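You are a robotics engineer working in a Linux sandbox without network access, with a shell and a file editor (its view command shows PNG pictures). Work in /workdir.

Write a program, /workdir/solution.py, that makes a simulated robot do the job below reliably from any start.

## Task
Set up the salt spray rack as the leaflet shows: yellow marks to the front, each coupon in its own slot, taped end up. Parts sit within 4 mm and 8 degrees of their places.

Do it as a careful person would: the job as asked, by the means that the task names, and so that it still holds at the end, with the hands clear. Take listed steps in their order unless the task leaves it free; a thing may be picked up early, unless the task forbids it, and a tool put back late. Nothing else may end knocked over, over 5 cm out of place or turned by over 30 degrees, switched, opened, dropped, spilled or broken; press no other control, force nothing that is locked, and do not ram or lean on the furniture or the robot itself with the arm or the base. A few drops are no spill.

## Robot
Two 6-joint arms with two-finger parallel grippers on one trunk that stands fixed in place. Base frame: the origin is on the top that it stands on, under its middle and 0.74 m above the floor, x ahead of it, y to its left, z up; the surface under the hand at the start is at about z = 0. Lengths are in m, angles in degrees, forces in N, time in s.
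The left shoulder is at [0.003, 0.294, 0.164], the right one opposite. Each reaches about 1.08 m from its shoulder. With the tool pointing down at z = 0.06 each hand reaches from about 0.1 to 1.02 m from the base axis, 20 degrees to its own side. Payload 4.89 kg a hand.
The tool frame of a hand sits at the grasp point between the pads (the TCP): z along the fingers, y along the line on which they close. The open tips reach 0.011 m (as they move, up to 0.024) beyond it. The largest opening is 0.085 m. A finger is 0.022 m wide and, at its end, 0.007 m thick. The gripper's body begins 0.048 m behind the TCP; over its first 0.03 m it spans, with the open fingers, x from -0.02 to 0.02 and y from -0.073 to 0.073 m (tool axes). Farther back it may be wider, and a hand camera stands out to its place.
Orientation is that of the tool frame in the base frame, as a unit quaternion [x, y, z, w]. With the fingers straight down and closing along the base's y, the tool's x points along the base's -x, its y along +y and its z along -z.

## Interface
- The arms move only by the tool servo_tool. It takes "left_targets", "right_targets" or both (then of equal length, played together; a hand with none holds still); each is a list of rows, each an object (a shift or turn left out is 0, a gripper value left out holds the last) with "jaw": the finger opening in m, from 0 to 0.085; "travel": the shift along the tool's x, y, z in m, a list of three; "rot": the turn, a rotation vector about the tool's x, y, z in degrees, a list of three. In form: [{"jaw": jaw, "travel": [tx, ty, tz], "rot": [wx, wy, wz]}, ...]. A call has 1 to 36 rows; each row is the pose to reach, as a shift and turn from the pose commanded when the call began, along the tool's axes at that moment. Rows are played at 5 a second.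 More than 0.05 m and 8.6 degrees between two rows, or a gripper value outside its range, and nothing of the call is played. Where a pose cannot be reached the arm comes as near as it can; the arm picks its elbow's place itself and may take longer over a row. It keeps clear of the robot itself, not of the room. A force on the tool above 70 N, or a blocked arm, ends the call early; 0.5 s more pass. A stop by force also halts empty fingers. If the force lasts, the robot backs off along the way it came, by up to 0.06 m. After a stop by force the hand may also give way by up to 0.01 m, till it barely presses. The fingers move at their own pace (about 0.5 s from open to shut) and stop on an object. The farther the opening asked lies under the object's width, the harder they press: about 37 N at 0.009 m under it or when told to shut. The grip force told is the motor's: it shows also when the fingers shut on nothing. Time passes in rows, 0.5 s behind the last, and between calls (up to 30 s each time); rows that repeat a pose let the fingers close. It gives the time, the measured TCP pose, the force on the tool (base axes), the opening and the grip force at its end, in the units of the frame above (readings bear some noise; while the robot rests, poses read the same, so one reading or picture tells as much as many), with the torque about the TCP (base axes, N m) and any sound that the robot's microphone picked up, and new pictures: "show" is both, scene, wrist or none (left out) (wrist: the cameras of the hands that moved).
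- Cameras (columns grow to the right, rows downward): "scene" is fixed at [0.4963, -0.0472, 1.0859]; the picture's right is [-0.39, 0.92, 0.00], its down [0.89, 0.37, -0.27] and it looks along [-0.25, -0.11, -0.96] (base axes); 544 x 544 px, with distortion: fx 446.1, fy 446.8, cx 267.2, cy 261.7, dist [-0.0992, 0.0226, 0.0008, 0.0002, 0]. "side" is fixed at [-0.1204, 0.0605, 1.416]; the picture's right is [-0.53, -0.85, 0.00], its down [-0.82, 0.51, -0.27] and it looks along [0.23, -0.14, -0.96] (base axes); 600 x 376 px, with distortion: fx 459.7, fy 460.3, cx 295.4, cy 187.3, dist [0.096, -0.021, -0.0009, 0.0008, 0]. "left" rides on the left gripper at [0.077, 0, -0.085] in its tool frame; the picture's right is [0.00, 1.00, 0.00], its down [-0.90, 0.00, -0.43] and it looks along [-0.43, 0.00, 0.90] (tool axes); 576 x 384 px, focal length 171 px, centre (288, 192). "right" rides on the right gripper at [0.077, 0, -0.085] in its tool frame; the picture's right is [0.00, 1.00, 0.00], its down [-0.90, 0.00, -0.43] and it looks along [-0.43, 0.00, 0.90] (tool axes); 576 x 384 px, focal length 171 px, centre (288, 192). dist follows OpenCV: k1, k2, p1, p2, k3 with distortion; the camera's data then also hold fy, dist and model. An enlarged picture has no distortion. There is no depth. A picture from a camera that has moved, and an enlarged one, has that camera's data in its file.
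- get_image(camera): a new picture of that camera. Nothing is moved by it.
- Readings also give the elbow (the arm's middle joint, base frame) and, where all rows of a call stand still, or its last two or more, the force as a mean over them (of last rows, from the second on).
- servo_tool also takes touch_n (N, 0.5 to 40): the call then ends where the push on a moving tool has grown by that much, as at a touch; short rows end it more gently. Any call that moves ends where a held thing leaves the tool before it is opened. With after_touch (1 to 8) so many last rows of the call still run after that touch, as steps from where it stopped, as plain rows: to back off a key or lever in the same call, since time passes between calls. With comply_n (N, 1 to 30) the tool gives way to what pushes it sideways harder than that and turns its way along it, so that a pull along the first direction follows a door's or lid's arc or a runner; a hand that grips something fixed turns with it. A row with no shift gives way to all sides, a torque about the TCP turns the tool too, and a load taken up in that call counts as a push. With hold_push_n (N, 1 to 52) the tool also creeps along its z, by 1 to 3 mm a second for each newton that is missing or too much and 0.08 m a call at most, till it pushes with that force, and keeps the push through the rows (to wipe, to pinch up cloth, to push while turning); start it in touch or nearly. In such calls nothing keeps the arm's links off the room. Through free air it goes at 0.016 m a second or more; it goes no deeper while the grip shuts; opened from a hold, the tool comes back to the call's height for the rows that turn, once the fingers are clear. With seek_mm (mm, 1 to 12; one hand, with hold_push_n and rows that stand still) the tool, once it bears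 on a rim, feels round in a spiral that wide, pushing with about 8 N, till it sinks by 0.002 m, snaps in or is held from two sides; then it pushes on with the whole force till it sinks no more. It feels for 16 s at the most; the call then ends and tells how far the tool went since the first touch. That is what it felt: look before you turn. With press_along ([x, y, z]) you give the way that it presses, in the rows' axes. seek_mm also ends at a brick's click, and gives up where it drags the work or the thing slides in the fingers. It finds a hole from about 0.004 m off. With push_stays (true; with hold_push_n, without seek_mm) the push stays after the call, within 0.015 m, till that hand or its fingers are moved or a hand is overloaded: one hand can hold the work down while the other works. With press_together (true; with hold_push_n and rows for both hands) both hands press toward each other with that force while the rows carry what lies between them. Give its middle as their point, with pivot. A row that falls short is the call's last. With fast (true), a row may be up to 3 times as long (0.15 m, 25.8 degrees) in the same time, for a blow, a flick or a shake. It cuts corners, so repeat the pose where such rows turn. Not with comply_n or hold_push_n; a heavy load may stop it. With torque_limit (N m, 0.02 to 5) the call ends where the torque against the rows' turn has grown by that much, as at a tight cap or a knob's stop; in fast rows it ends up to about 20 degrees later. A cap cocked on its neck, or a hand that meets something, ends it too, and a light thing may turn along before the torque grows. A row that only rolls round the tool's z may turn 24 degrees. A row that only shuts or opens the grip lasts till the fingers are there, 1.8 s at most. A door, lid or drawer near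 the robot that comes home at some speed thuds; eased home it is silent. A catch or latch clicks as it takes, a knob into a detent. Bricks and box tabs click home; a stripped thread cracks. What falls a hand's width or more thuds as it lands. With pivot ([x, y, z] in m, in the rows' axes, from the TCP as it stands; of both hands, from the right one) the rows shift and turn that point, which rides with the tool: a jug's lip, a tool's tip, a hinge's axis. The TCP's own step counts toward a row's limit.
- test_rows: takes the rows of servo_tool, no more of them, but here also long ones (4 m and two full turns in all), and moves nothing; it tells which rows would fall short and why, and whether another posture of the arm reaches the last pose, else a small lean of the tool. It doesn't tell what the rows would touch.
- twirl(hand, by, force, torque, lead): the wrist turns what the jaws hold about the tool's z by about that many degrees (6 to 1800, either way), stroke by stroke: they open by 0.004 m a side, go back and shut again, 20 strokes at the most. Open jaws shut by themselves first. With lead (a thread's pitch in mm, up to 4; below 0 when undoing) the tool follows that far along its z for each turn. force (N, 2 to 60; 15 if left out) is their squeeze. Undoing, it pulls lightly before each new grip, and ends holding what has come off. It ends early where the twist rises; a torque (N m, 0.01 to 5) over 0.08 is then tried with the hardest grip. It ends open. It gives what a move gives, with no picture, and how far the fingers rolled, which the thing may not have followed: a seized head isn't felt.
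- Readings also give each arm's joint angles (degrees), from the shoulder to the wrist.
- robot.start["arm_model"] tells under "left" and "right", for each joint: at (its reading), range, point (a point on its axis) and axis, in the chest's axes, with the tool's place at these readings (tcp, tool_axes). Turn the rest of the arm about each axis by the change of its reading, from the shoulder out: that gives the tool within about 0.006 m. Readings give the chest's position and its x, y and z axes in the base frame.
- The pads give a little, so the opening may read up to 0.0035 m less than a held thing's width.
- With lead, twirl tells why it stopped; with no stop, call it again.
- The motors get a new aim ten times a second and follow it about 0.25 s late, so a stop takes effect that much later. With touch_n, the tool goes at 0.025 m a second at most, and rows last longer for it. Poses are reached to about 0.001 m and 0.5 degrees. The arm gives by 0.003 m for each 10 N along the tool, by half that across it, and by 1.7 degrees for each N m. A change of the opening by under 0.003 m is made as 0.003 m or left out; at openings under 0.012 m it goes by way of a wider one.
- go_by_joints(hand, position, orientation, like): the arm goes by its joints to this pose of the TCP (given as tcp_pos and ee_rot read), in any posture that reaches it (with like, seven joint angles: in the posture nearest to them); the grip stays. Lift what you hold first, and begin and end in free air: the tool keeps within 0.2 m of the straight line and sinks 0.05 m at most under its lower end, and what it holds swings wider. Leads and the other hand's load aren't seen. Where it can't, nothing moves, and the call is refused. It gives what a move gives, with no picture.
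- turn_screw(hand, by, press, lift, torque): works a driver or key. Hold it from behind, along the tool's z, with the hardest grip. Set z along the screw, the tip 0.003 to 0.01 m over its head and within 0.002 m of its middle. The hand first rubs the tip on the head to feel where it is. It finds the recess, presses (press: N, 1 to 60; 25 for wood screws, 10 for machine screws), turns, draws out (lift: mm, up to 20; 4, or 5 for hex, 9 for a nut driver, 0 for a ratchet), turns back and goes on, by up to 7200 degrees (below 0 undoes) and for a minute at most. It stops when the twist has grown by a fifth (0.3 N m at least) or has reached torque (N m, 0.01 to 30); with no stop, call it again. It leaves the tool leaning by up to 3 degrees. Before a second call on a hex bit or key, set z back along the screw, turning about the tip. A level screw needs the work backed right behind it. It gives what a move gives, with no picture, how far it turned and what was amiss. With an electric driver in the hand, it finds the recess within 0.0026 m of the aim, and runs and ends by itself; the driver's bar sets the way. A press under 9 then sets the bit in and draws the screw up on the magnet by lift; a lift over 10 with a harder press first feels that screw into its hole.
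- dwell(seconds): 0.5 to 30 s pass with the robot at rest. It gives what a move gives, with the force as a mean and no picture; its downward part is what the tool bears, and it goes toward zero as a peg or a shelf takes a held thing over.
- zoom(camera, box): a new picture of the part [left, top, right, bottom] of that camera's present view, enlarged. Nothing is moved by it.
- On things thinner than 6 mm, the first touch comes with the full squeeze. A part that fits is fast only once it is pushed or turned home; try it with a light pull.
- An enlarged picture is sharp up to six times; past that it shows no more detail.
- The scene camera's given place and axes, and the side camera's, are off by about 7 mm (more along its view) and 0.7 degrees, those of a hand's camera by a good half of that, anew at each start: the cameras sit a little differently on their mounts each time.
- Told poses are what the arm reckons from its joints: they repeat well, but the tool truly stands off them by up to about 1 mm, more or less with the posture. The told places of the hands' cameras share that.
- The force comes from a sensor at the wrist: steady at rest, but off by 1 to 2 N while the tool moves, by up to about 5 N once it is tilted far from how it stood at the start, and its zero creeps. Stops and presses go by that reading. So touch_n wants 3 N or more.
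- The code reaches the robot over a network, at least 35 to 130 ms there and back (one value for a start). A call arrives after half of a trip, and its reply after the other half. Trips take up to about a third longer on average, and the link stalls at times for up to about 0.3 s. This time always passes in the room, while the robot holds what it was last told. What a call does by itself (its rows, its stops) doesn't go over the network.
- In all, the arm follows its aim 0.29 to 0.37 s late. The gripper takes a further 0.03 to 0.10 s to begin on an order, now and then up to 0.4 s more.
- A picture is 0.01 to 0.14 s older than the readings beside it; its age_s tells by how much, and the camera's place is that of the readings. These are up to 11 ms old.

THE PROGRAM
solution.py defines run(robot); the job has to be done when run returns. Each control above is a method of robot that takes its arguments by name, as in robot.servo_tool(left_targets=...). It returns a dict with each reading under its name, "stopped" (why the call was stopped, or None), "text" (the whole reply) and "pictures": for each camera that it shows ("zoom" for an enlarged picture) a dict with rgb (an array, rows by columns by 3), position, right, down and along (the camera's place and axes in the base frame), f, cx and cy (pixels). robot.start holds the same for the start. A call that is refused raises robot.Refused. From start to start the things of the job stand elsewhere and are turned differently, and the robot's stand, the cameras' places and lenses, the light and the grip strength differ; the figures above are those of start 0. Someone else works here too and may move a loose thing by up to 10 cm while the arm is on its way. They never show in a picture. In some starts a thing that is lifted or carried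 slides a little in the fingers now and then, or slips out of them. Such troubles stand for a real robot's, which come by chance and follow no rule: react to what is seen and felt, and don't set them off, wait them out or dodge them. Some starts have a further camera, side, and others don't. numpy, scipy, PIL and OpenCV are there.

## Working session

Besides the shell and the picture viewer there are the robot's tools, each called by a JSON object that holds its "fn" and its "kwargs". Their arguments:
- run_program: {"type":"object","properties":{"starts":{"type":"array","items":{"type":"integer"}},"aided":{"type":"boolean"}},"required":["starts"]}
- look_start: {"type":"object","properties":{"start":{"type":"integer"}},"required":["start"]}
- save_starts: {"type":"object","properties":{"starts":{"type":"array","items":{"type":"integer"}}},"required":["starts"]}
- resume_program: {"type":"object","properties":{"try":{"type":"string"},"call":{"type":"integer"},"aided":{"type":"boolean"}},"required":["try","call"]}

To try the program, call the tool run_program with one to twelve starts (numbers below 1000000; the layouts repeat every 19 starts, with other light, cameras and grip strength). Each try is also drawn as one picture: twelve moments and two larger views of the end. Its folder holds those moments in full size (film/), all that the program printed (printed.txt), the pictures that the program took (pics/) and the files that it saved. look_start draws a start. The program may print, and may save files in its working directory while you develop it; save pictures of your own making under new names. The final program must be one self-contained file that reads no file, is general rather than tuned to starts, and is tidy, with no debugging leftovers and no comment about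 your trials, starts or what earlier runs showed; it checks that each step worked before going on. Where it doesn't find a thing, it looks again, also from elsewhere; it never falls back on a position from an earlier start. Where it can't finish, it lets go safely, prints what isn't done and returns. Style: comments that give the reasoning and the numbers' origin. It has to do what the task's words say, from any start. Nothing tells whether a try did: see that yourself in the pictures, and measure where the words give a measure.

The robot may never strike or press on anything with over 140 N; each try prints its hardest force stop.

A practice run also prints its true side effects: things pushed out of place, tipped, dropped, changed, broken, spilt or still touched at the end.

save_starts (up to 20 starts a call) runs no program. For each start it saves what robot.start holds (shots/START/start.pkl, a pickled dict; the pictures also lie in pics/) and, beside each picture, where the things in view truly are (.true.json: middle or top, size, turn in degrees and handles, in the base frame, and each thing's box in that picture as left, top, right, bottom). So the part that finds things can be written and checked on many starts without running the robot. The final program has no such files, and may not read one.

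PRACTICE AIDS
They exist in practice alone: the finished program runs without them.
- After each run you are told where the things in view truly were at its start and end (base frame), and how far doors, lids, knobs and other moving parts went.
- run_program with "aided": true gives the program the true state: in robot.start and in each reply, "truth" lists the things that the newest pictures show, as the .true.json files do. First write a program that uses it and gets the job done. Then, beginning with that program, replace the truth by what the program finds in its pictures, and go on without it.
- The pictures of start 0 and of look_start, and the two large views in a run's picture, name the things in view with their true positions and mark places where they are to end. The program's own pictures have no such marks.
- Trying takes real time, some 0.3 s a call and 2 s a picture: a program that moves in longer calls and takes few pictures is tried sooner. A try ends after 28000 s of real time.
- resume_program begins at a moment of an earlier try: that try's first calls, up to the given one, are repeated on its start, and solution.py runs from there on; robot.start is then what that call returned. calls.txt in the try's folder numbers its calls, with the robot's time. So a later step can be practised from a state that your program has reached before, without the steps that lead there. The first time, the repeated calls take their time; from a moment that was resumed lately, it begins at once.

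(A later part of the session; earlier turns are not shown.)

```bash
cd /workdir && cat src/40_parts.py src/50_arms.py src/55_plan.py
```

```text
# ------------------------------------------------------------------ the things
# Sizes were measured in close pictures. Each thing's frame has its origin in the
# middle of its foot and z up; the front of base and comb (yellow mark) is -y.
PLAY = 0.01  # the jaws open this much wider than what they are to hold


class Grasp:
    """The tool's pose in a part's frame, for pads that reach `depth` past the origin of F.

    The jaws close along F's y. `pitch` leans the hand about that line, away from
    F's z. To `skim` is to go on down until the fingertips touch what the part lies on."""

    def __init__(self, F, width, pitch, depth, cost=0.0, skim=False):
        self.T = F @ turn("y", pitch) @ DOWN @ shift(z=depth - tip_reach(width))
        self.width, self.cost, self.skim = width, cost + abs(pitch) / 30, skim

    def suits(self, solids):
        """Whether the open hand can come in without meeting the part itself."""
        path = np.array([self.T @ shift(z=-d) for d in (0, 0.01, 0.02, 0.04)])
        return clearance(solids, *carried(path, hand_spheres(min(self.width + PLAY, OPEN)))).min() > 0.002


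def corner_grasp(F, width, pitch, cost=0.0, skim=False):
    """A grasp that puts the pads' lowest corner level with F's origin (they are 22 mm wide)."""
    p = np.radians(pitch)
    return Grasp(F @ shift(z=0.004 * np.cos(p) + 0.011 * abs(np.sin(p))), width, pitch, 0.004, cost, skim)


class Kind:
    """`spheres` are its shape while it is carried, `alike` the turns about z that leave
    it the same, and `rests` the ways in which it can be put down on the table."""

    def __init__(self, name, look, solids=None, spheres=(), grasps=(), alike=(0,), rests=()):
        self.name, self.look, self.solids = name, look, solids or look.solids
        self.spheres, self.grasps = np.array(spheres), sorted(grasps, key=lambda g: g.cost)
        self.grasps = [grasp for grasp in self.grasps if grasp.suits(self.solids)]
        self.alike = np.array([turn("z", a) for a in alike])
        self.round = len(alike) > 2
        self.rests = [shift(z=-apply(T, look.corners)[:, 2].min()) @ T for T in rests]


class Thing:
    """T is where it was last seen; unless `known`, it may be somewhere else by now."""

    def __init__(self, kind):
        self.kind, self.name, self.look = kind, kind.name, kind.look
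        self.T, self.known = None, False

    def solids(self):
        return [s.moved(self.T) for s in self.kind.solids]

    def middle(self):
        return apply(self.T, self.look.centre)

    def points(self):
        return apply(self.T, self.look.spot[:40])


def painted(paint, *solids):
    return [Block(s, paint) for s in solids]


POCKET_X, SOCKET_X, PLATE_Z = 0.044, 0.125, 0.018
_POCKETS = [box(x - 0.0335, x + 0.0335, -0.0545, 0.0545, 0.016, 0.025) for x in (-POCKET_X, POCKET_X)]
_SOCKETS = [drum(0.0215, 0.016, 0.034, x) for x in (-SOCKET_X, SOCKET_X)]
# The plate's edges are rounded, so its outline is a little smaller than the plate.
BASE = Kind("base", Look(0.008, *painted("grey", box(-0.1546, 0.1546, -0.0646, 0.0646, 0, 0.0172), *_POCKETS, *_SOCKETS),
                         Block(box(-0.1505, 0.1505, -0.0634, -0.0576, 0.0183, 0.0183), "yellow")),
            [box(-0.155, 0.155, -0.065, 0.065, 0, PLATE_Z), *_POCKETS, *_SOCKETS])
HOLDERS, HOLDER_DEPTH = [shift(x, y, 0.004) for x in (-0.082, 0, 0.082) for y in (-0.034, 0.034)], 0.016
STAND = Kind("stand", Look(0.008, *painted("beige", box(-0.115, 0.115, -0.05, 0.05, 0, 0.004), *[
    box(-0.0312, 0.0312, -0.0073, 0.0073, -0.001, 0.0158).moved(T) for T in HOLDERS])))
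REST = Kind("rest", Look(0.006, Block(box(-0.065, 0.065, -0.022, 0.022, 0, 0.034), "beige")))
# The leaflet leans back by 30 degrees over its foot plate and prop.
_SHEET = shift(0, -0.0965, 0.003) @ turn("x", -30)
LEAFLET = Kind("leaflet", Look(0.012, Block(box(-0.21, 0.21, 0, 0.002, 0, 0.3).moved(_SHEET), "white")),
               [box(-0.21, 0.21, 0, 0.05, 0, 0.3, 0.001).moved(_SHEET),
                box(-0.21, 0.21, -0.097, 0.097, 0, 0.004, 0.001), box(-0.21, 0.21, 0.02, 0.097, 0, 0.2, 0.001)])

ALL_ROUND = range(-165, 181, 15)
ACROSS = [turn("z", 90), turn("z", -90)]
# A comb is held across its width, the pads 3.5 mm over the pocket's rim. The other grasps
# are for one that has tumbled, which is stood on its end and then taken anew.
COMB = Kind(
    "comb",
    Look(0.004, Block(box(-0.029, 0.029, -0.05, 0.05, 0, 0.026), "white"),
         Block(box(-0.02, 0.02, -0.048, -0.04, 0.0263, 0.0263), "yellow"),
         *painted("shade", *[box(-0.0256, 0.0256, y, y + 0.0073, 0.026, 0.026) for y in (-0.03, 0, 0.03)])),
    spheres=[(x, y, 0.013, 0.015) for x in (-0.017, 0.017) for y in (-0.038, -0.013, 0.013, 0.038)],
    grasps=[corner_grasp(shift(0, y, 0.0105) @ F, 0.058, pitch, abs(y) / 0.015)
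            for y in (0, -0.015, 0.015, -0.03, 0.03) for F in ACROSS for pitch in range(-45, 46, 15)]
    + [Grasp(shift(0, y, 0.013) @ F, 0.058, pitch, 0.004, 3)
       for y in (-0.03, 0.03) for F in ACROSS for pitch in ALL_ROUND if abs(pitch) >= 45]
    + [Grasp(shift(0, y, 0.013) @ turn("x", a), 0.026, pitch, 0.01, 5)
       for y in (-0.025, 0.025) for a in (-90, 90) for pitch in ALL_ROUND],
    rests=[turn("x", a) for a in (0, 90, -90)])

# A coupon is held by its edges, else by the tape, so that its test faces stay clean.
# One that lies flat is skimmed off by its edges or its ends.
_COUPON_GRASPS = (
    [Grasp(shift(z=0.059) @ ACROSS[0], 0.05, pitch, 0.014) for pitch in range(-80, 81, 10)]
    + [Grasp(shift(z=0.067) @ ACROSS[0], 0.05, pitch, 0.008, 1) for pitch in range(-80, 81, 10)]
    + [Grasp(shift(x, 0, 0.067), 0.0035, pitch, 0.008, 4 + abs(x) / 0.012)
       for x in (0, -0.014, 0.014) for pitch in range(-60, 61, 15)]
    + [corner_grasp(shift(0, -0.002, z) @ turn("x", 90) @ F, 0.05, pitch, cost, True)
       for z, cost in ((0.056, 4), (0.038, 5), (0.018, 7)) for F in ACROSS for pitch in range(-45, 46, 15)]
    + [corner_grasp(shift(x, -0.002, 0.0375) @ turn("x", 90) @ turn("z", a), 0.075, pitch, 8, True)
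       for x in (0, -0.015, 0.015) for a in (0, 180) for pitch in (-30, 0, 30)])
COUPONS = [Kind(
    paint,
    Look(0.004, Block(box(-0.02485, 0.02485, -0.0015, 0.0015, 0, 0.067), paint),
         Block(box(-0.0251, 0.0251, -0.00176, 0.00176, 0.066, 0.0752), "tape")),
    [box(-0.025, 0.025, -0.0015, 0.0015, 0, 0.075)],
    [(x, 0, z, 0.005) for x in (-0.021, -0.007, 0.007, 0.021) for z in (0.004, 0.02, 0.037, 0.054, 0.071)],
    _COUPON_GRASPS, (0, 180), [turn("x", 90)]) for paint in ("red", "purple", "black", "nickel", "brass", "green")]

# Leaning 20 to 55 degrees, the hand's camera would see a collector end on, which tells little.
COLLECTOR = Kind(
    "collector", Look(0.004, Block(drum(0.016, 0, 0.0674), "clear"), Block(drum(0.0156, 0.0673, 0.0744), "cap")),
    [drum(0.016, 0, 0.075)], [(0, 0, z, 0.018) for z in (0.014, 0.03, 0.046, 0.062)],
    [Grasp(shift(z=0.058), 0.032, pitch, 0.014, 20 < pitch < 55) for pitch in range(-45, 46, 15)]
    + [Grasp(shift(z=z), 0.032, pitch, 0.007, cost + (20 < pitch < 55))
       for z, cost in ((0.056, 1), (0.038, 2), (0.016, 3)) for pitch in ALL_ROUND],
    range(0, 360, 15), [np.eye(4), turn("x", 90)])

# A funnel is held by the band under its rim, or by the spout if it lies mouth down.
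# Lying on band and spout, its axis is 68 degrees from upright.
FUNNEL = Kind(
    "funnel",
    Look(0.004, Block(drum(0.028, 0.03, 0.06), "orange", foot=0.006),
         *painted("orange", drum(0.028, 0.06, 0.072), drum(0.009, 0.0265, 0.03), drum(0.005, 0, 0.029))),
    [drum(0.028, 0.057, 0.072), drum(0.023, 0.049, 0.057), drum(0.017, 0.04, 0.049),
     drum(0.011, 0.027, 0.04), drum(0.005, 0, 0.03)],
    [(0, 0, 0.005, 0.006), (0, 0, 0.022, 0.01), (0, 0, 0.058, 0.031)],
    [Grasp(shift(z=0.066), 0.056, pitch, 0.012) for pitch in ALL_ROUND]
    + [Grasp(shift(z=0.012), 0.01, pitch, 0.003, 4) for pitch in ALL_ROUND if abs(pitch) >= 60],
    range(0, 360, 15), [turn("x", 68)])


# ------------------------------------------------------------------ moving the arms
class Trouble(Exception):
    """A step did not go as planned; the caller looks again and tries anew."""


class Arms:
    """The robot's latest readings, and poses turned into rows of servo_tool."""

    def __init__(self, robot):
        self.robot, self.state = robot, dict(robot.start)

    def call(self, name, **arguments):
        try:
            reply = getattr(self.robot, name)(**arguments)
        except self.robot.Refused as refusal:
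            raise Trouble(f"a call was refused ({refusal})") from None
        self.state.update(reply)
        return reply

    def tool(self, hand):
        R = Rotation.from_quat(self.state[hand + "_ee_rot"]).as_matrix()
        return pose(self.state[hand + "_tcp_pos"], R)

    def joints(self, hand):
        return np.delete(np.array(self.state[hand + "_joint angles"], float), 2)

    def jaw(self, hand):
        return float(np.clip(self.state[hand + "_gripper_width"], 0, OPEN))

    def follow(self, hand, poses, step, rest=0, touch=None):
        """Plays a path of closely spaced poses; tells whether it ended early at a touch of so many N.

        Rows are picked from it as far apart as `step` (m) and the turn that goes
        with it (8 degrees for 45 mm) allow; `rest` rows let the arm come to rest."""
        poses = np.asarray(poses)
        while len(poses):
            D = inv(self.tool(hand)) @ poses
            moves = np.hstack([D[:, :3, 3], Rotation.from_matrix(D[:, :3, :3]).as_rotvec(degrees=True)])
            picked, last = [], np.zeros(6)
            for i, move in enumerate(moves):
                ahead = moves[min(i + 1, len(moves) - 1)] - last
                if i == len(moves) - 1 or max(norm(ahead[:3]), norm(ahead[3:]) * 0.045 / 8) > step:
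                    picked.append(i)
                    last = move
                    if len(picked) == 36 - rest or norm(move[3:]) > 150:
                        break
            aim, poses = poses[picked[-1]], poses[picked[-1] + 1:]
            picked += picked[-1:] * (0 if len(poses) else rest)
            rows = [{"travel": moves[i, :3].tolist(), "rot": moves[i, 3:].tolist()} for i in picked]
            options = {"touch_n": touch} if touch else {}
            stopped = self.call("servo_tool", **{hand + "_targets": rows}, **options)["stopped"]
            if stopped and "as was asked" in stopped:
                return True
            if stopped or gap(self.tool(hand), aim)[0] > 0.012:
                raise Trouble(stopped or f"the {hand} arm fell short")
        return False

    def line(self, hand, T, step=0.03, rest=0, touch=None):
        now = self.tool(hand)
        far, turned = gap(now, T)
        n = int(4 * max(far, turned * 0.045 / 8) / step) + 1
        return self.follow(hand, [between(now, T, (i + 1) / n) for i in range(n)], step, rest, touch)

    def settle(self, hand, T):
        """Goes straight to T and takes out what the move left over."""
        for _ in range(3):
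            far, turned = gap(self.tool(hand), T)
            if far > 0.0004 or turned > 0.2:
                self.line(hand, T, 0.012, rest=2)

    def set_jaw(self, hand, jaw):
        self.call("servo_tool", **{hand + "_targets": [{"jaw": float(np.clip(jaw, 0, OPEN))}] * 2})


# ------------------------------------------------------------------ room to move
# Gaps that the robot's own guard keeps, over and above the model of its body:
# to the same arm, to the other arm and to the mast.
GUARD_SELF, GUARD_OTHER, GUARD_MAST = 0.025, 0.033, 0.008
# The room wanted on the way: of hand and of arm to things, and of both beyond the guard.
MARGINS = (0.02, 0.012, 0.004)
# How far the farthest part of the arm moves for a degree of each joint, in m.
SWEEP = np.radians([0.8, 0.8, 0.6, 0.3, 0.27, 0.12])


def stretch(postures, step=0.012):
    """Closely spaced postures on the straight joint moves through those given."""
    legs = [np.linspace(a, b, int(norm((b - a) * SWEEP) / step) + 2)[1:] for a, b in zip(postures, postures[1:])]
    return np.vstack([postures[0], *legs])


def swing(hand, q, solids):
    """The range in which the first joint can turn from the posture q.

    The shoulder goes round 77 mm over the table: just over a collector that stands there, but not over coupons."""
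    Q = q + np.arange(-340, 341)[:, None] * np.eye(6)[0]
    L, r = link_spheres(skeleton(hand, Q)[1])
    room = clearance(solids, L[:, SHOULDER], (r + BULGE)[SHOULDER])
    barred = np.flatnonzero(room < min(room[340] - 1e-5, 0.0005))
    return Q[barred[barred < 340].max(initial=0), 0] + 1, Q[barred[barred > 340].min(initial=680), 0] - 1


class Space:
    """Where one arm may be, with a given jaw opening and load.

    Walls stand on the `table`'s far and side edges; `load` are spheres in the tool frame;
    `neighbour` is the posture of the other arm, or None if that is still to be chosen."""

    def __init__(self, hand, jaw, solids, table, swing=(-180, 180), neighbour=None, load=None):
        self.hand, self.solids, self.table, self.swing, self.load = hand, solids, table, swing, load
        self.spheres = hand_spheres(jaw)
        idle = other(hand)
        foot = ARM_FOOT * MIRROR[idle]
        body = [FOOT[idle], drum(0.07, 0.06, 0.23, *foot[:2])]
        if neighbour is not None:
            T = skeleton(idle, neighbour)[0][0]
            body += arm_solids(idle, neighbour, [])
            body += [box(-0.02, 0.02, -0.08, 0.08, -0.1, 0.024).moved(T),
                     box(-0.06, 0.105, -0.035, 0.035, -0.15, -0.074).moved(T)]
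        self.body = ([s.moved(np.eye(4), GUARD_OTHER) for s in body]
                     + [s.moved(np.eye(4), GUARD_MAST) for s in MAST])

    def to_things(self, P, r):
        _, far, right, left = self.table
        booth = np.min([P[..., 2], far - P[..., 0], left - P[..., 1], P[..., 1] - right], 0) - r
        return np.minimum(clearance(self.solids, P, r), booth.min(1))

    def gaps(self, Q):
        """For each posture the three kinds of room in MARGINS, and the height of forearm and hand."""
        T, links = skeleton(self.hand, Q)
        H, hand_r = carried(T, self.spheres)
        L, link_r = link_spheres(links)
        wrist = LINK_OF >= 5
        body = np.min([clearance(self.body, H, hand_r), clearance(self.body, L, link_r),
                       to_links(links, (0, 1, 2, 4), H, hand_r) - GUARD_SELF,
                       to_links(links, (0, 1, 2), L[:, wrist], link_r[wrist]) - GUARD_SELF], 0)
        height = np.minimum((H[..., 2] - hand_r).min(1), (L[..., 2] - link_r)[:, LINK_OF >= 4].min(1))
        # The model is the rougher the farther from the pads: 2 mm more for the hand, 6 for the arm.
        hand = self.to_things(H, hand_r + 0.002 * (np.arange(len(hand_r)) >= PADS))
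        if self.load is not None:
            C, load_r = carried(T, self.load)
            hand = np.minimum(hand, self.to_things(C, load_r))
            body = np.min([body, clearance(self.body, C, load_r) + GUARD_MAST,
                           to_links(links, (0, 1, 2, 4), C, load_r) - 0.01], 0)
        arm = self.to_things(L[:, ~SHOULDER], (link_r + np.maximum(BULGE, 0.006))[~SHOULDER])
        q1 = np.atleast_2d(Q)[:, 0]
        return np.stack([hand, np.where((q1 < self.swing[0]) | (q1 > self.swing[1]), -FAR, arm), body, height], 1)

    def roomy(self, Q, floor):
        """Which of the postures (NaN for none) have the full margins and lie above `floor`."""
        ok = ~np.isnan(Q[:, 0])
        if ok.any():
            ok[ok] = np.all(self.gaps(Q[ok]) >= (*MARGINS, floor), 1)
        return ok

    def room(self, paths):
        """The least room along each of some short paths of tool poses (n x m x 4 x 4)."""
        paths = np.asarray(paths)
        Q = solve_arm(self.hand, paths).reshape(len(paths), -1, 6)
        with np.errstate(invalid="ignore"):
            ok = np.all(np.abs(np.diff(Q, axis=1, prepend=Q[:, :1])) < 60, (1, 2))
        least = np.full(len(paths), -1.0)
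        if ok.any():
            least[ok] = (self.gaps(Q[ok].reshape(-1, 6))[:, :3] + (0, 0, 0.004)).reshape(ok.sum(), -1).min(1)
        return least

    def free(self, Q, ends, floor, slope=0.25):
        """Whether the postures have their margins, or less only near one of the `ends` that has less itself."""
        away = norm((Q[:, None] - ends) * SWEEP)[..., None]
        wanted = np.minimum((self.gaps(ends) - 0.002 + slope * away).min(1), (*MARGINS, floor))
        return np.all(self.gaps(Q) >= wanted)

    def rise(self, q, floor):
        """Postures in which the hand stands ever higher over where it is, as far as it can rise."""
        postures, T = [q], skeleton(self.hand, q)[0][0]
        for higher in solve_arm(self.hand, [shift(z=z) @ T for z in (0.02, 0.04, 0.07, 0.11, 0.16, 0.22, 0.3)]):
            if not np.all(np.abs(higher - postures[-1]) < 60):
                break
            if not self.free(stretch([postures[-1], higher]), postures[-1][None], floor, 0):
                break
            postures.append(higher)
        return postures

    def route(self, start, goal, floor):
        """Legs (lists of postures) from start to goal: up as little as will do, across, down. Or None."""
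        if self.gaps(goal)[0, :3].min() < -0.004:
            return None
        up, down = self.rise(start, floor), self.rise(goal, floor)
        for i, j in sorted(np.ndindex(len(up), len(down)), key=lambda ij: sum(ij) + max(ij)):
            across = np.array([up[i], down[j]])
            if self.free(stretch(across), across, floor):
                return [leg for leg in (up[:i + 1], across, down[j::-1]) if len(leg) > 1]
        up, down = up[:5], down[:5]
        across = self.search(np.array([up[-1], down[-1]]), floor)
        return across and [leg for leg in (up, *zip(across, across[1:]), down[::-1]) if len(leg) > 1]

    def search(self, ends, floor):
        """Grows a tree of free moves from each end until the two meet (RRT-Connect)."""
        rng = np.random.default_rng(0)
        trees = [[[q]] for q in ends]

        def nearest(tree, q):
            return tree[np.argmin(norm((np.array([branch[-1] for branch in tree]) - q) * SWEEP))]

        def free(a, b):
            return self.free(stretch([a, b], 0.02), ends, floor, 0.1)

        for i in range(600):
            q = rng.uniform([-130, -50, 30, -40, 60, -165], [140, 60, 150, 40, 120, 165])
            q[3] += q[1] + q[2]  # the tool points roughly down
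            grown, met = trees[i % 2], trees[1 - i % 2]
            branch = nearest(grown, q)
            q = branch[-1] + (q - branch[-1]) * min(1, rng.uniform(0.05, 0.4) / norm((q - branch[-1]) * SWEEP))
            if free(branch[-1], q):
                grown.append(branch + [q])
                if free(q, nearest(met, q)[-1]):
                    path = (grown[-1] + nearest(met, q)[::-1])[::-1 if i % 2 else 1]
                    short = [0]
                    while short[-1] < len(path) - 1:
                        k = short[-1]
                        short.append(next(j for j in range(len(path) - 1, k, -1) if j == k + 1 or free(path[k], path[j])))
                    return [path[k] for k in short]
        return None
```

```bash
cd /workdir && cat src/60_views.py src/65_search.py
```

```text
# ------------------------------------------------------------------ pictures
# A hand's camera in its tool frame (x right, y down, z ahead), as told.
MOUNT = pose((0.077, 0, -0.085), np.array([[0, 1, 0], [-0.9026, 0, -0.4305], [-0.4305, 0, 0.9026]]).T)
TABLE_RGB = np.array([52.0, 122.0, 175.0])


class Camera:
    """What has been found out about a camera: how it truly sits, and its colour cast."""

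    def __init__(self, picture):
        self.f, self.centre = picture["f"], np.array([picture["cx"], picture["cy"]])
        self.size = np.array(picture["rgb"].shape[1::-1])
        self.error, self.gain, self.blues = np.eye(4), np.ones(3), []

    def part(self, points, margin):
        """The box to enlarge, 3.5 times at most, for points given in the camera's frame."""
        half = middle = self.size / 2
        if points is not None:
            depth = np.maximum(points[:, 2:], 0.03)
            low, high = (np.clip(extreme(self.centre + self.f * (points[:, :2] + side * margin) / depth, 0), 0, self.size)
                         for extreme, side in ((np.min, -1), (np.max, 1)))
            half = half * np.clip(np.max((high - low) / self.size), 1 / 3.5, 1)
            middle = np.clip((low + high) / 2, half, self.size - half)
        return [int(round(v)) for v in (*(middle - half), *(middle + half))]

    def balance(self, picture):
        """Sets the gains so that the table, which fills much of a picture from high up, has its usual blue."""
        rgb = picture["rgb"][::4, ::4].reshape(-1, 3).astype(float)
        red, blue, bright = colour(rgb).T
        table = (red < -0.4) & (blue > 0.1) & (bright > 4)
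        if table.sum() > 100:
            self.blues.append(np.median(rgb[table], 0))
            self.gain = TABLE_RGB / np.median(self.blues, 0)


class View:
    """A picture with its camera's pose and the solids of the robot that may be in it."""

    def __init__(self, picture, camera, tool, robot):
        self.camera, self.robot, self.f = camera, robot, picture["f"]
        axes = np.column_stack([picture[k] for k in ("right", "down", "along")])
        self.told = pose((tool @ MOUNT)[:3, 3], Rotation.from_matrix(axes).as_matrix())
        self.centre = np.array([picture["cx"], picture["cy"]]) - 0.5
        rgb = picture["rgb"] * camera.gain
        self.rgb = cv2.GaussianBlur(rgb.astype(np.float32), (0, 0), 0.8)
        self.last = np.array(rgb.shape[1::-1]) - 1
        self.code = (np.minimum(self.rgb, 255).astype(np.int32) // 4) @ np.array([4096, 64, 1], np.int32)

    @property
    def T(self):
        return self.told @ self.camera.error

    def project(self, X):
        d = apply(inv(self.T), X)
        return self.centre + self.f * d[..., :2] / np.maximum(d[..., 2:], 1e-4)

    def shows(self, uv, margin=3):
        return np.all((uv > margin) & (uv < self.last - margin), -1)

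    def at(self, image, uv):
        u, v = np.moveaxis(np.clip(uv + 0.5, 0, self.last).astype(int), -1, 0)
        return image[v, u]

    def likeness(self, paint, uv):
        return LIKENESS[paint, self.at(self.code, uv)]

    def rays(self, uv):
        return apply(self.T, np.insert((uv - self.centre) / self.f, 2, 1, -1)) - self.T[:3, 3]

    def cover(self, X):
        """The pixels (every second one) inside the outline of the points X, or next to it."""
        mask = np.zeros(self.code[::2, ::2].shape, np.uint8)
        if len(X):
            cv2.fillConvexPoly(mask, cv2.convexHull(np.clip(self.project(X) / 2, -1e4, 1e4).round().astype(np.int32)), 1)
        return cv2.dilate(mask, None) > 0

    @cached_property
    def unblocked(self):
        """The pixels in which the robot is not before the table, worked out for every eighth."""
        u, v = np.meshgrid(np.arange(3.5, self.last[0], 8), np.arange(3.5, self.last[1], 8))
        ray, eye = self.rays(np.column_stack([u.ravel(), v.ravel()])), self.T[:3, 3]
        X = eye + ray * (eye[2] / np.maximum(-ray[:, 2:], 0.05))
        seen = (self.sees(X, []) & (ray[:, 2] < -0.05)).reshape(u.shape).astype(np.uint8)
        return cv2.resize(seen, self.code.shape[::-1], interpolation=cv2.INTER_NEAREST) > 0

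    def sees(self, X, solids):
        """Which points lie in the picture with neither the solids nor the robot before them."""
        seen, eye = self.shows(self.project(X)), self.T[:3, 3]
        if seen.any():
            middle = X[seen].mean(0)
            spread = norm(X[seen] - middle).max()
            for s in solids + self.robot:
                t = np.clip((s.T[:3, 3] - eye) @ (middle - eye) / np.sum((middle - eye) ** 2), 0, 1)
                if norm(eye + t * (middle - eye) - s.T[:3, 3]) < norm(s.reach) * (1 + spread / norm(middle - eye)) + t * spread:
                    seen &= ~s.blocks(eye, X)
        return seen


# ------------------------------------------------------------------ fitting a thing to its edges
PEAKS = 4


class Edges:
    """A thing's edge points in one view, each with the picture's edges within `reach` (m) of it."""

    def __init__(self, view, look, T, solids, reach):
        eye = view.T[:3, 3]
        i, outward, crease = look.outline(apply(inv(T), eye))
        seen = view.sees(apply(T, look.rim[i]), solids + [s.moved(T) for s in look.solids])
        i, outward, self.crease = i[seen], outward[seen], crease[seen]
        self.view, self.X = view, apply(T, look.rim[i])
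        if not len(i):
            return
        uv = view.project(self.X)
        along = unit(view.project(apply(T, look.rim[i] + 1e-5 * look.tangent[i])) - uv)
        out = along[:, ::-1] * [1, -1]
        out *= np.sign(np.sum(out * (view.project(apply(T, look.rim[i] + 1e-5 * outward)) - uv), 1))[:, None]
        # How the point moves along `out` in the picture (px) for a shift in the room (m).
        self.rate = np.column_stack([np.sum(out * (view.project(self.X + d) - uv), 1) / 1e-5 for d in 1e-5 * np.eye(3)])
        self.scale = view.f / norm(self.X - eye)
        wide = int(min(reach * self.scale.mean(), 60)) + 4
        steps = np.arange(-wide, wide + 1)
        line = uv[:, None] + steps[:, None] * out[:, None]
        rgb = np.mean([cv2.remap(view.rgb, (line + k * along[:, None]).astype(np.float32), None, cv2.INTER_LINEAR,
                                 borderMode=cv2.BORDER_REPLICATE) for k in (-1.5, 0, 1.5)], 0)
        # A change of hue counts for more than one of brightness, which shadows make as well.
        change = rgb[:, 2:] - rgb[:, :-2]
        change = norm(change - 0.6 * change.mean(-1, keepdims=True))
        a, b, c = change[:, :-2], change[:, 1:-1], change[:, 2:]
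        inside, outside = (view.likeness(look.rim_paint[i, None], line[:, 2:-2] + k * out[:, None]) for k in (-2.2, 2.2))
        merit = (b >= a) * (b > c) * b * b / (b * b + 4 ** 2) * (0.3 + 0.7 * inside)
        merit *= np.where(self.crease[:, None], 0.4, 1 - 0.4 * outside) * view.shows(line[:, 2:-2], 2)
        offset = steps[2:-2] + 0.5 * (a - c) / np.minimum(a - 2 * b + c, -1e-6)
        best = np.argsort(-merit, 1)[:, :PEAKS]
        self.offset, self.merit = np.take_along_axis(offset, best, 1), np.take_along_axis(merit, best, 1)
        self.full = np.where(self.crease, 0.4, 1.0)

    def slopes(self, F):
        """The points' moves in the picture for small shifts and turns along and about the axes of F."""
        return np.hstack([self.rate @ F[:3, :3], np.cross(self.X - F[:3, 3], self.rate) @ F[:3, :3]])


def slack(shifts, turns):
    """How far a pose may be off along (mm) and about (degrees) the three axes."""
    return np.concatenate([np.array(shifts) / 1000, np.radians(turns)])


def align(edges, J, reach, tries):
    """The unknowns z (in units of their slack) that lay most edge points on edges; J is px per unit.

    Each try draws the points to the edges near them, in a range that narrows to a
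    pixel; several tries keep a line from settling on its neighbour."""
    offset, merit, scale = (np.concatenate([getattr(e, k) for e in edges]) for k in ("offset", "merit", "scale"))
    rng = np.random.default_rng(0)
    z = rng.normal(size=(tries, J.shape[1]))
    z *= np.minimum(1, rng.uniform(0, 0.7 * reach, tries) / (np.std(z @ J.T / scale, 1) + 1e-9))[:, None]
    z[0] = 0
    for width in np.geomspace(0.35 * reach, 0.00025, 9):
        sigma = np.hypot(width * scale, 0.8)
        miss = offset - (z @ J.T)[..., None]
        near = merit * np.exp(-0.5 * (miss / sigma[:, None]) ** 2)
        # Neighbouring points share their errors, so ten of them count as one.
        weight = 0.1 / (near.sum(-1) + 0.2) / sigma ** 2
        H = (J.T * (weight * near.sum(-1))[:, None]) @ J + np.eye(J.shape[1])
        z += np.linalg.solve(H, ((weight * np.sum(near * miss, -1)) @ J - 0.3 * z)[..., None])[..., 0]
    return z[np.argmax(near.max(-1).sum(-1) - 0.5 * np.sum(z * z, 1))]


def fit(look, T, views, solids, play, axes=None, reach=0.008):
    """The pose near T that suits the views best; `play` is the slack about `axes` (default: its own)."""
    while True:
        edges = [e for e in (Edges(v, look, T, solids, reach) for v in views) if len(e.X)]
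        if not edges:
            return T
        F = T @ shift(*look.centre) if axes is None else axes
        z = align(edges, np.vstack([e.slopes(F) for e in edges]) * play, reach, 24 if reach > 0.002 else 1)
        T = F @ small(z * play) @ inv(F) @ T
        if reach < 0.002:
            return T
        reach /= 2.5


def colours(look, T, view, solids):
    """For each point on a thing's faces: how squarely the view shows it, and how well its colour suits."""
    X = apply(T, look.spot)
    facing = np.sum(look.spot_normal @ T[:3, :3].T * unit(view.T[:3, 3] - X), 1).clip(0)
    facing *= view.sees(X, solids + [s.moved(T) for s in look.solids])
    return facing, view.likeness(look.spot_paint, view.project(X))


def agreement(look, T, views, solids):
    """How much of the thing is in view, and the shares of its edges and colours that are found there."""
    found = due = painted = spots = 0
    for view in views:
        e = Edges(view, look, T, solids, 0.001)
        if len(e.X):
            sigma = np.hypot(0.0005 * e.scale, 1)[:, None]
            found += np.sum(np.max(e.merit * np.exp(-0.5 * (e.offset / sigma) ** 2), 1))
            due += e.full.sum()
        facing, suits = colours(look, T, view, solids)
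        painted += facing @ suits
        spots += facing.sum()
    return due, found / max(due, 1), painted / max(spots, 1)


STANDING = slack((8, 8, 0), (0, 0, 5))
# The task gives the hand cameras' error as about 4 mm and 0.4 degrees.
MOUNT_SLACK = slack((5, 5, 5), (0.5, 0.5, 0.5))


def calibrate(things, views, hiding):
    """Fits the places of standing things and the cameras' errors together.

    A camera's error turns with its hand while the things stay, so views from
    different sides tell the two apart."""
    cameras = list({id(v.camera): v.camera for v in views}.values())
    for reach in (0.016, 0.008, 0.004, 0.002, 0.001):
        edges, rows = [], []
        for i, thing in enumerate(things):
            for view in views:
                e = Edges(view, thing.look, thing.T, hiding(thing), reach)
                if len(e.X):
                    J = np.zeros((len(e.X), len(things) + len(cameras), 6))
                    J[:, i] = e.slopes(thing.T) * STANDING
                    J[:, len(things) + cameras.index(view.camera)] = -e.slopes(view.T) * MOUNT_SLACK
                    edges.append(e)
                    rows.append(J.reshape(len(J), -1))
        if not edges:
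            return
        z = align(edges, np.vstack(rows), reach, 1).reshape(-1, 6)
        for thing, step in zip(things, z):
            thing.T = thing.T @ small(step * STANDING)
        for camera, step in zip(cameras, z[len(things):]):
            camera.error = camera.error @ small(step * MOUNT_SLACK)


# ------------------------------------------------------------------ finding things
TABLE = PAINT_NAMES.index("table")


def table_extent(views):
    """The blue top's near, far, right and left edge. Walls stand on the last three."""
    x, y = np.meshgrid(np.arange(-0.4, 1.1, 0.005), np.arange(-1.2, 1.2, 0.005), indexing="ij")
    blue = seen = 0
    for view in views:
        uv = view.project(np.stack([x, y, 0 * x], -1))
        clear = view.shows(uv) & view.at(view.unblocked, uv)
        seen, blue = seen + clear, blue + clear * (view.likeness(TABLE, uv) > 0.5)
    top = cv2.morphologyEx((blue > 0.4 * seen).astype(np.uint8), cv2.MORPH_OPEN, np.ones((5, 5)))
    # A row or column belongs to the table if 15 cm of it are blue.
    rows, columns = x[top.sum(1) >= 30, 0], y[0, top.sum(0) >= 30]
    if not (len(rows) and len(columns)):
        raise Trouble("the table top is not in view")
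    # Whatever is hidden, it reaches at least round the feet of mast and arms.
    return np.array([min(rows.min(), -0.05), rows.max(), min(columns.min(), -0.52), max(columns.max(), 0.52)])


class Clues:
    """Where a view has colours of `look` that neither the table nor a known thing accounts for."""

    def __init__(self, view, look, known, table):
        self.view, self.look = view, look
        code = view.code[::2, ::2]
        top = np.stack(np.meshgrid(np.linspace(*table[:2], 30), np.linspace(*table[2:], 30), 0), -1).reshape(-1, 3)
        usable = view.unblocked[::2, ::2] & view.cover(top[apply(inv(view.T), top)[:, 2] > 0.02])
        new = 1 - LIKENESS[TABLE, code]
        for thing in known:
            if not view.shows(view.project(apply(thing.T, thing.look.spot))).any():
                continue
            if thing.kind is LEAFLET:  # its drawings show every part
                usable &= ~view.cover(apply(thing.T, [*thing.look.corners, (-0.21, 0.097, 0), (0.21, 0.097, 0)]))
                continue
            for block in thing.look.blocks:
                inside = view.cover(apply(thing.T, np.vstack([block.low, block.top])))
                new[inside] *= 1 - LIKENESS[PAINT_NAMES.index(block.paint), code[inside]]
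        # A pixel speaks for the thing if it has its colour and is new, and against it if it has not.
        paints, self.layer = np.unique(look.spot_paint, return_inverse=True)
        like = np.array([LIKENESS[paint, code] for paint in paints])
        self.maps = np.pad(usable * (like * (new - 0.15) - 0.45 * (1 - like)), ((0, 0), (1, 1), (1, 1)))
        lens = np.array([[view.f, 0, view.centre[0] + 3], [0, view.f, view.centre[1] + 3], [0, 0, 2]])
        self.onto_maps = lens @ inv(view.T)[:3]

    def gain(self, T, spots):
        """How well the first so many points of the thing suit the clues, in each of the poses T."""
        look = self.look
        points = np.insert(look.spot[:spots], 3, 1, 1).T.astype(np.float32)
        u, v, w = (self.onto_maps @ T).astype(np.float32).transpose(1, 0, 2) @ points
        w = np.maximum(w, 1e-3)
        u, v = ((a / w).clip(0, n - 1).astype(np.int32) for a, n in zip((u, v), self.maps.shape[:0:-1]))
        eye = np.einsum("ki,kij->kj", self.view.T[:3, 3] - T[:, :3, 3], T[:, :3, :3])
        facing = np.maximum(unit(eye - look.centre) @ look.spot_normal[:spots].T, 0)
        return np.mean(facing * self.maps[self.layer[:spots], v, u], 1)


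def turns(vectors):
    T = np.tile(np.eye(4), (len(vectors), 1, 1))
    T[:, :3, :3] = Rotation.from_rotvec(vectors).as_matrix()
    return T


def candidates(look, clues, area, upright, rng):
    """Poses whose colours suit the clues, best first.

    Random poses all over `area` are sifted with ever more points of the thing,
    and the best of them climb on by random steps."""
    def best(T, spots, n):
        return T[np.argsort(-sum(c.gain(T, spots) for c in clues))[:n]]

    def lowest(T):
        return np.min(T[:, 2, :3] @ look.corners[::1 + len(look.corners) // 50].T + T[:, 2, 3:], 1)

    near, far, right, left = area
    n = int(np.clip((far - near) * (left - right) * (4e4 if upright else 3e5), 5000, 1.5e5))
    T = turns(rng.uniform(0, 2 * np.pi, (n, 1)) * UP)
    if not upright:  # half of them square to the table, the others any way round
        T[::2] = T[::2] @ turns(np.pi / 2 * np.array([(0, 0, 0), (1, 0, 0), (0, 1, 0)]))[np.arange(len(T[::2])) % 3]
        T[1::2] = T[1::2] @ turns(rng.normal(size=(n // 2, 3)) * 1.5)
        T[:, 2, 3] = rng.exponential(0.012, n) - lowest(T)
    T[:, :2, 3] = rng.uniform((near, right), (far, left), (n, 2)) - T[:, :2, :3] @ look.centre
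    T = best(best(T, 24, 2000), 120, 60)
    free = np.array([1, 1, 0, 0, 0, 1] if upright else [1] * 6)
    for size in np.geomspace(0.5, 0.04, 8 if upright else 14):
        step = rng.normal(size=(len(T) * 24, 6)) * free * size * rng.uniform(0.2, 1, (len(T) * 24, 1))
        step[::24] = 0
        step[1::24], step[2::24], step[3::24] = np.pi * np.eye(6)[3:] * free  # end for end
        D = turns(step[:, 3:])
        D[:, :3, 3] = step[:, :3] * look.size * 0.6
        tried = np.repeat(T, 24, 0) @ shift(*look.centre) @ D @ shift(*-look.centre)
        if not upright:
            tried[:, 2, 3] -= np.minimum(lowest(tried), 0)
        gain = sum(c.gain(tried, 200) for c in clues).reshape(-1, 24)
        order = np.argsort(-gain.max(1))[:max(16, int(0.85 * len(T)))]
        T, gain = tried.reshape(-1, 24, 4, 4)[order, gain.argmax(1)[order]], gain.max(1)[order]
    return T[gain > max(0, 0.4 * gain[0])]
```

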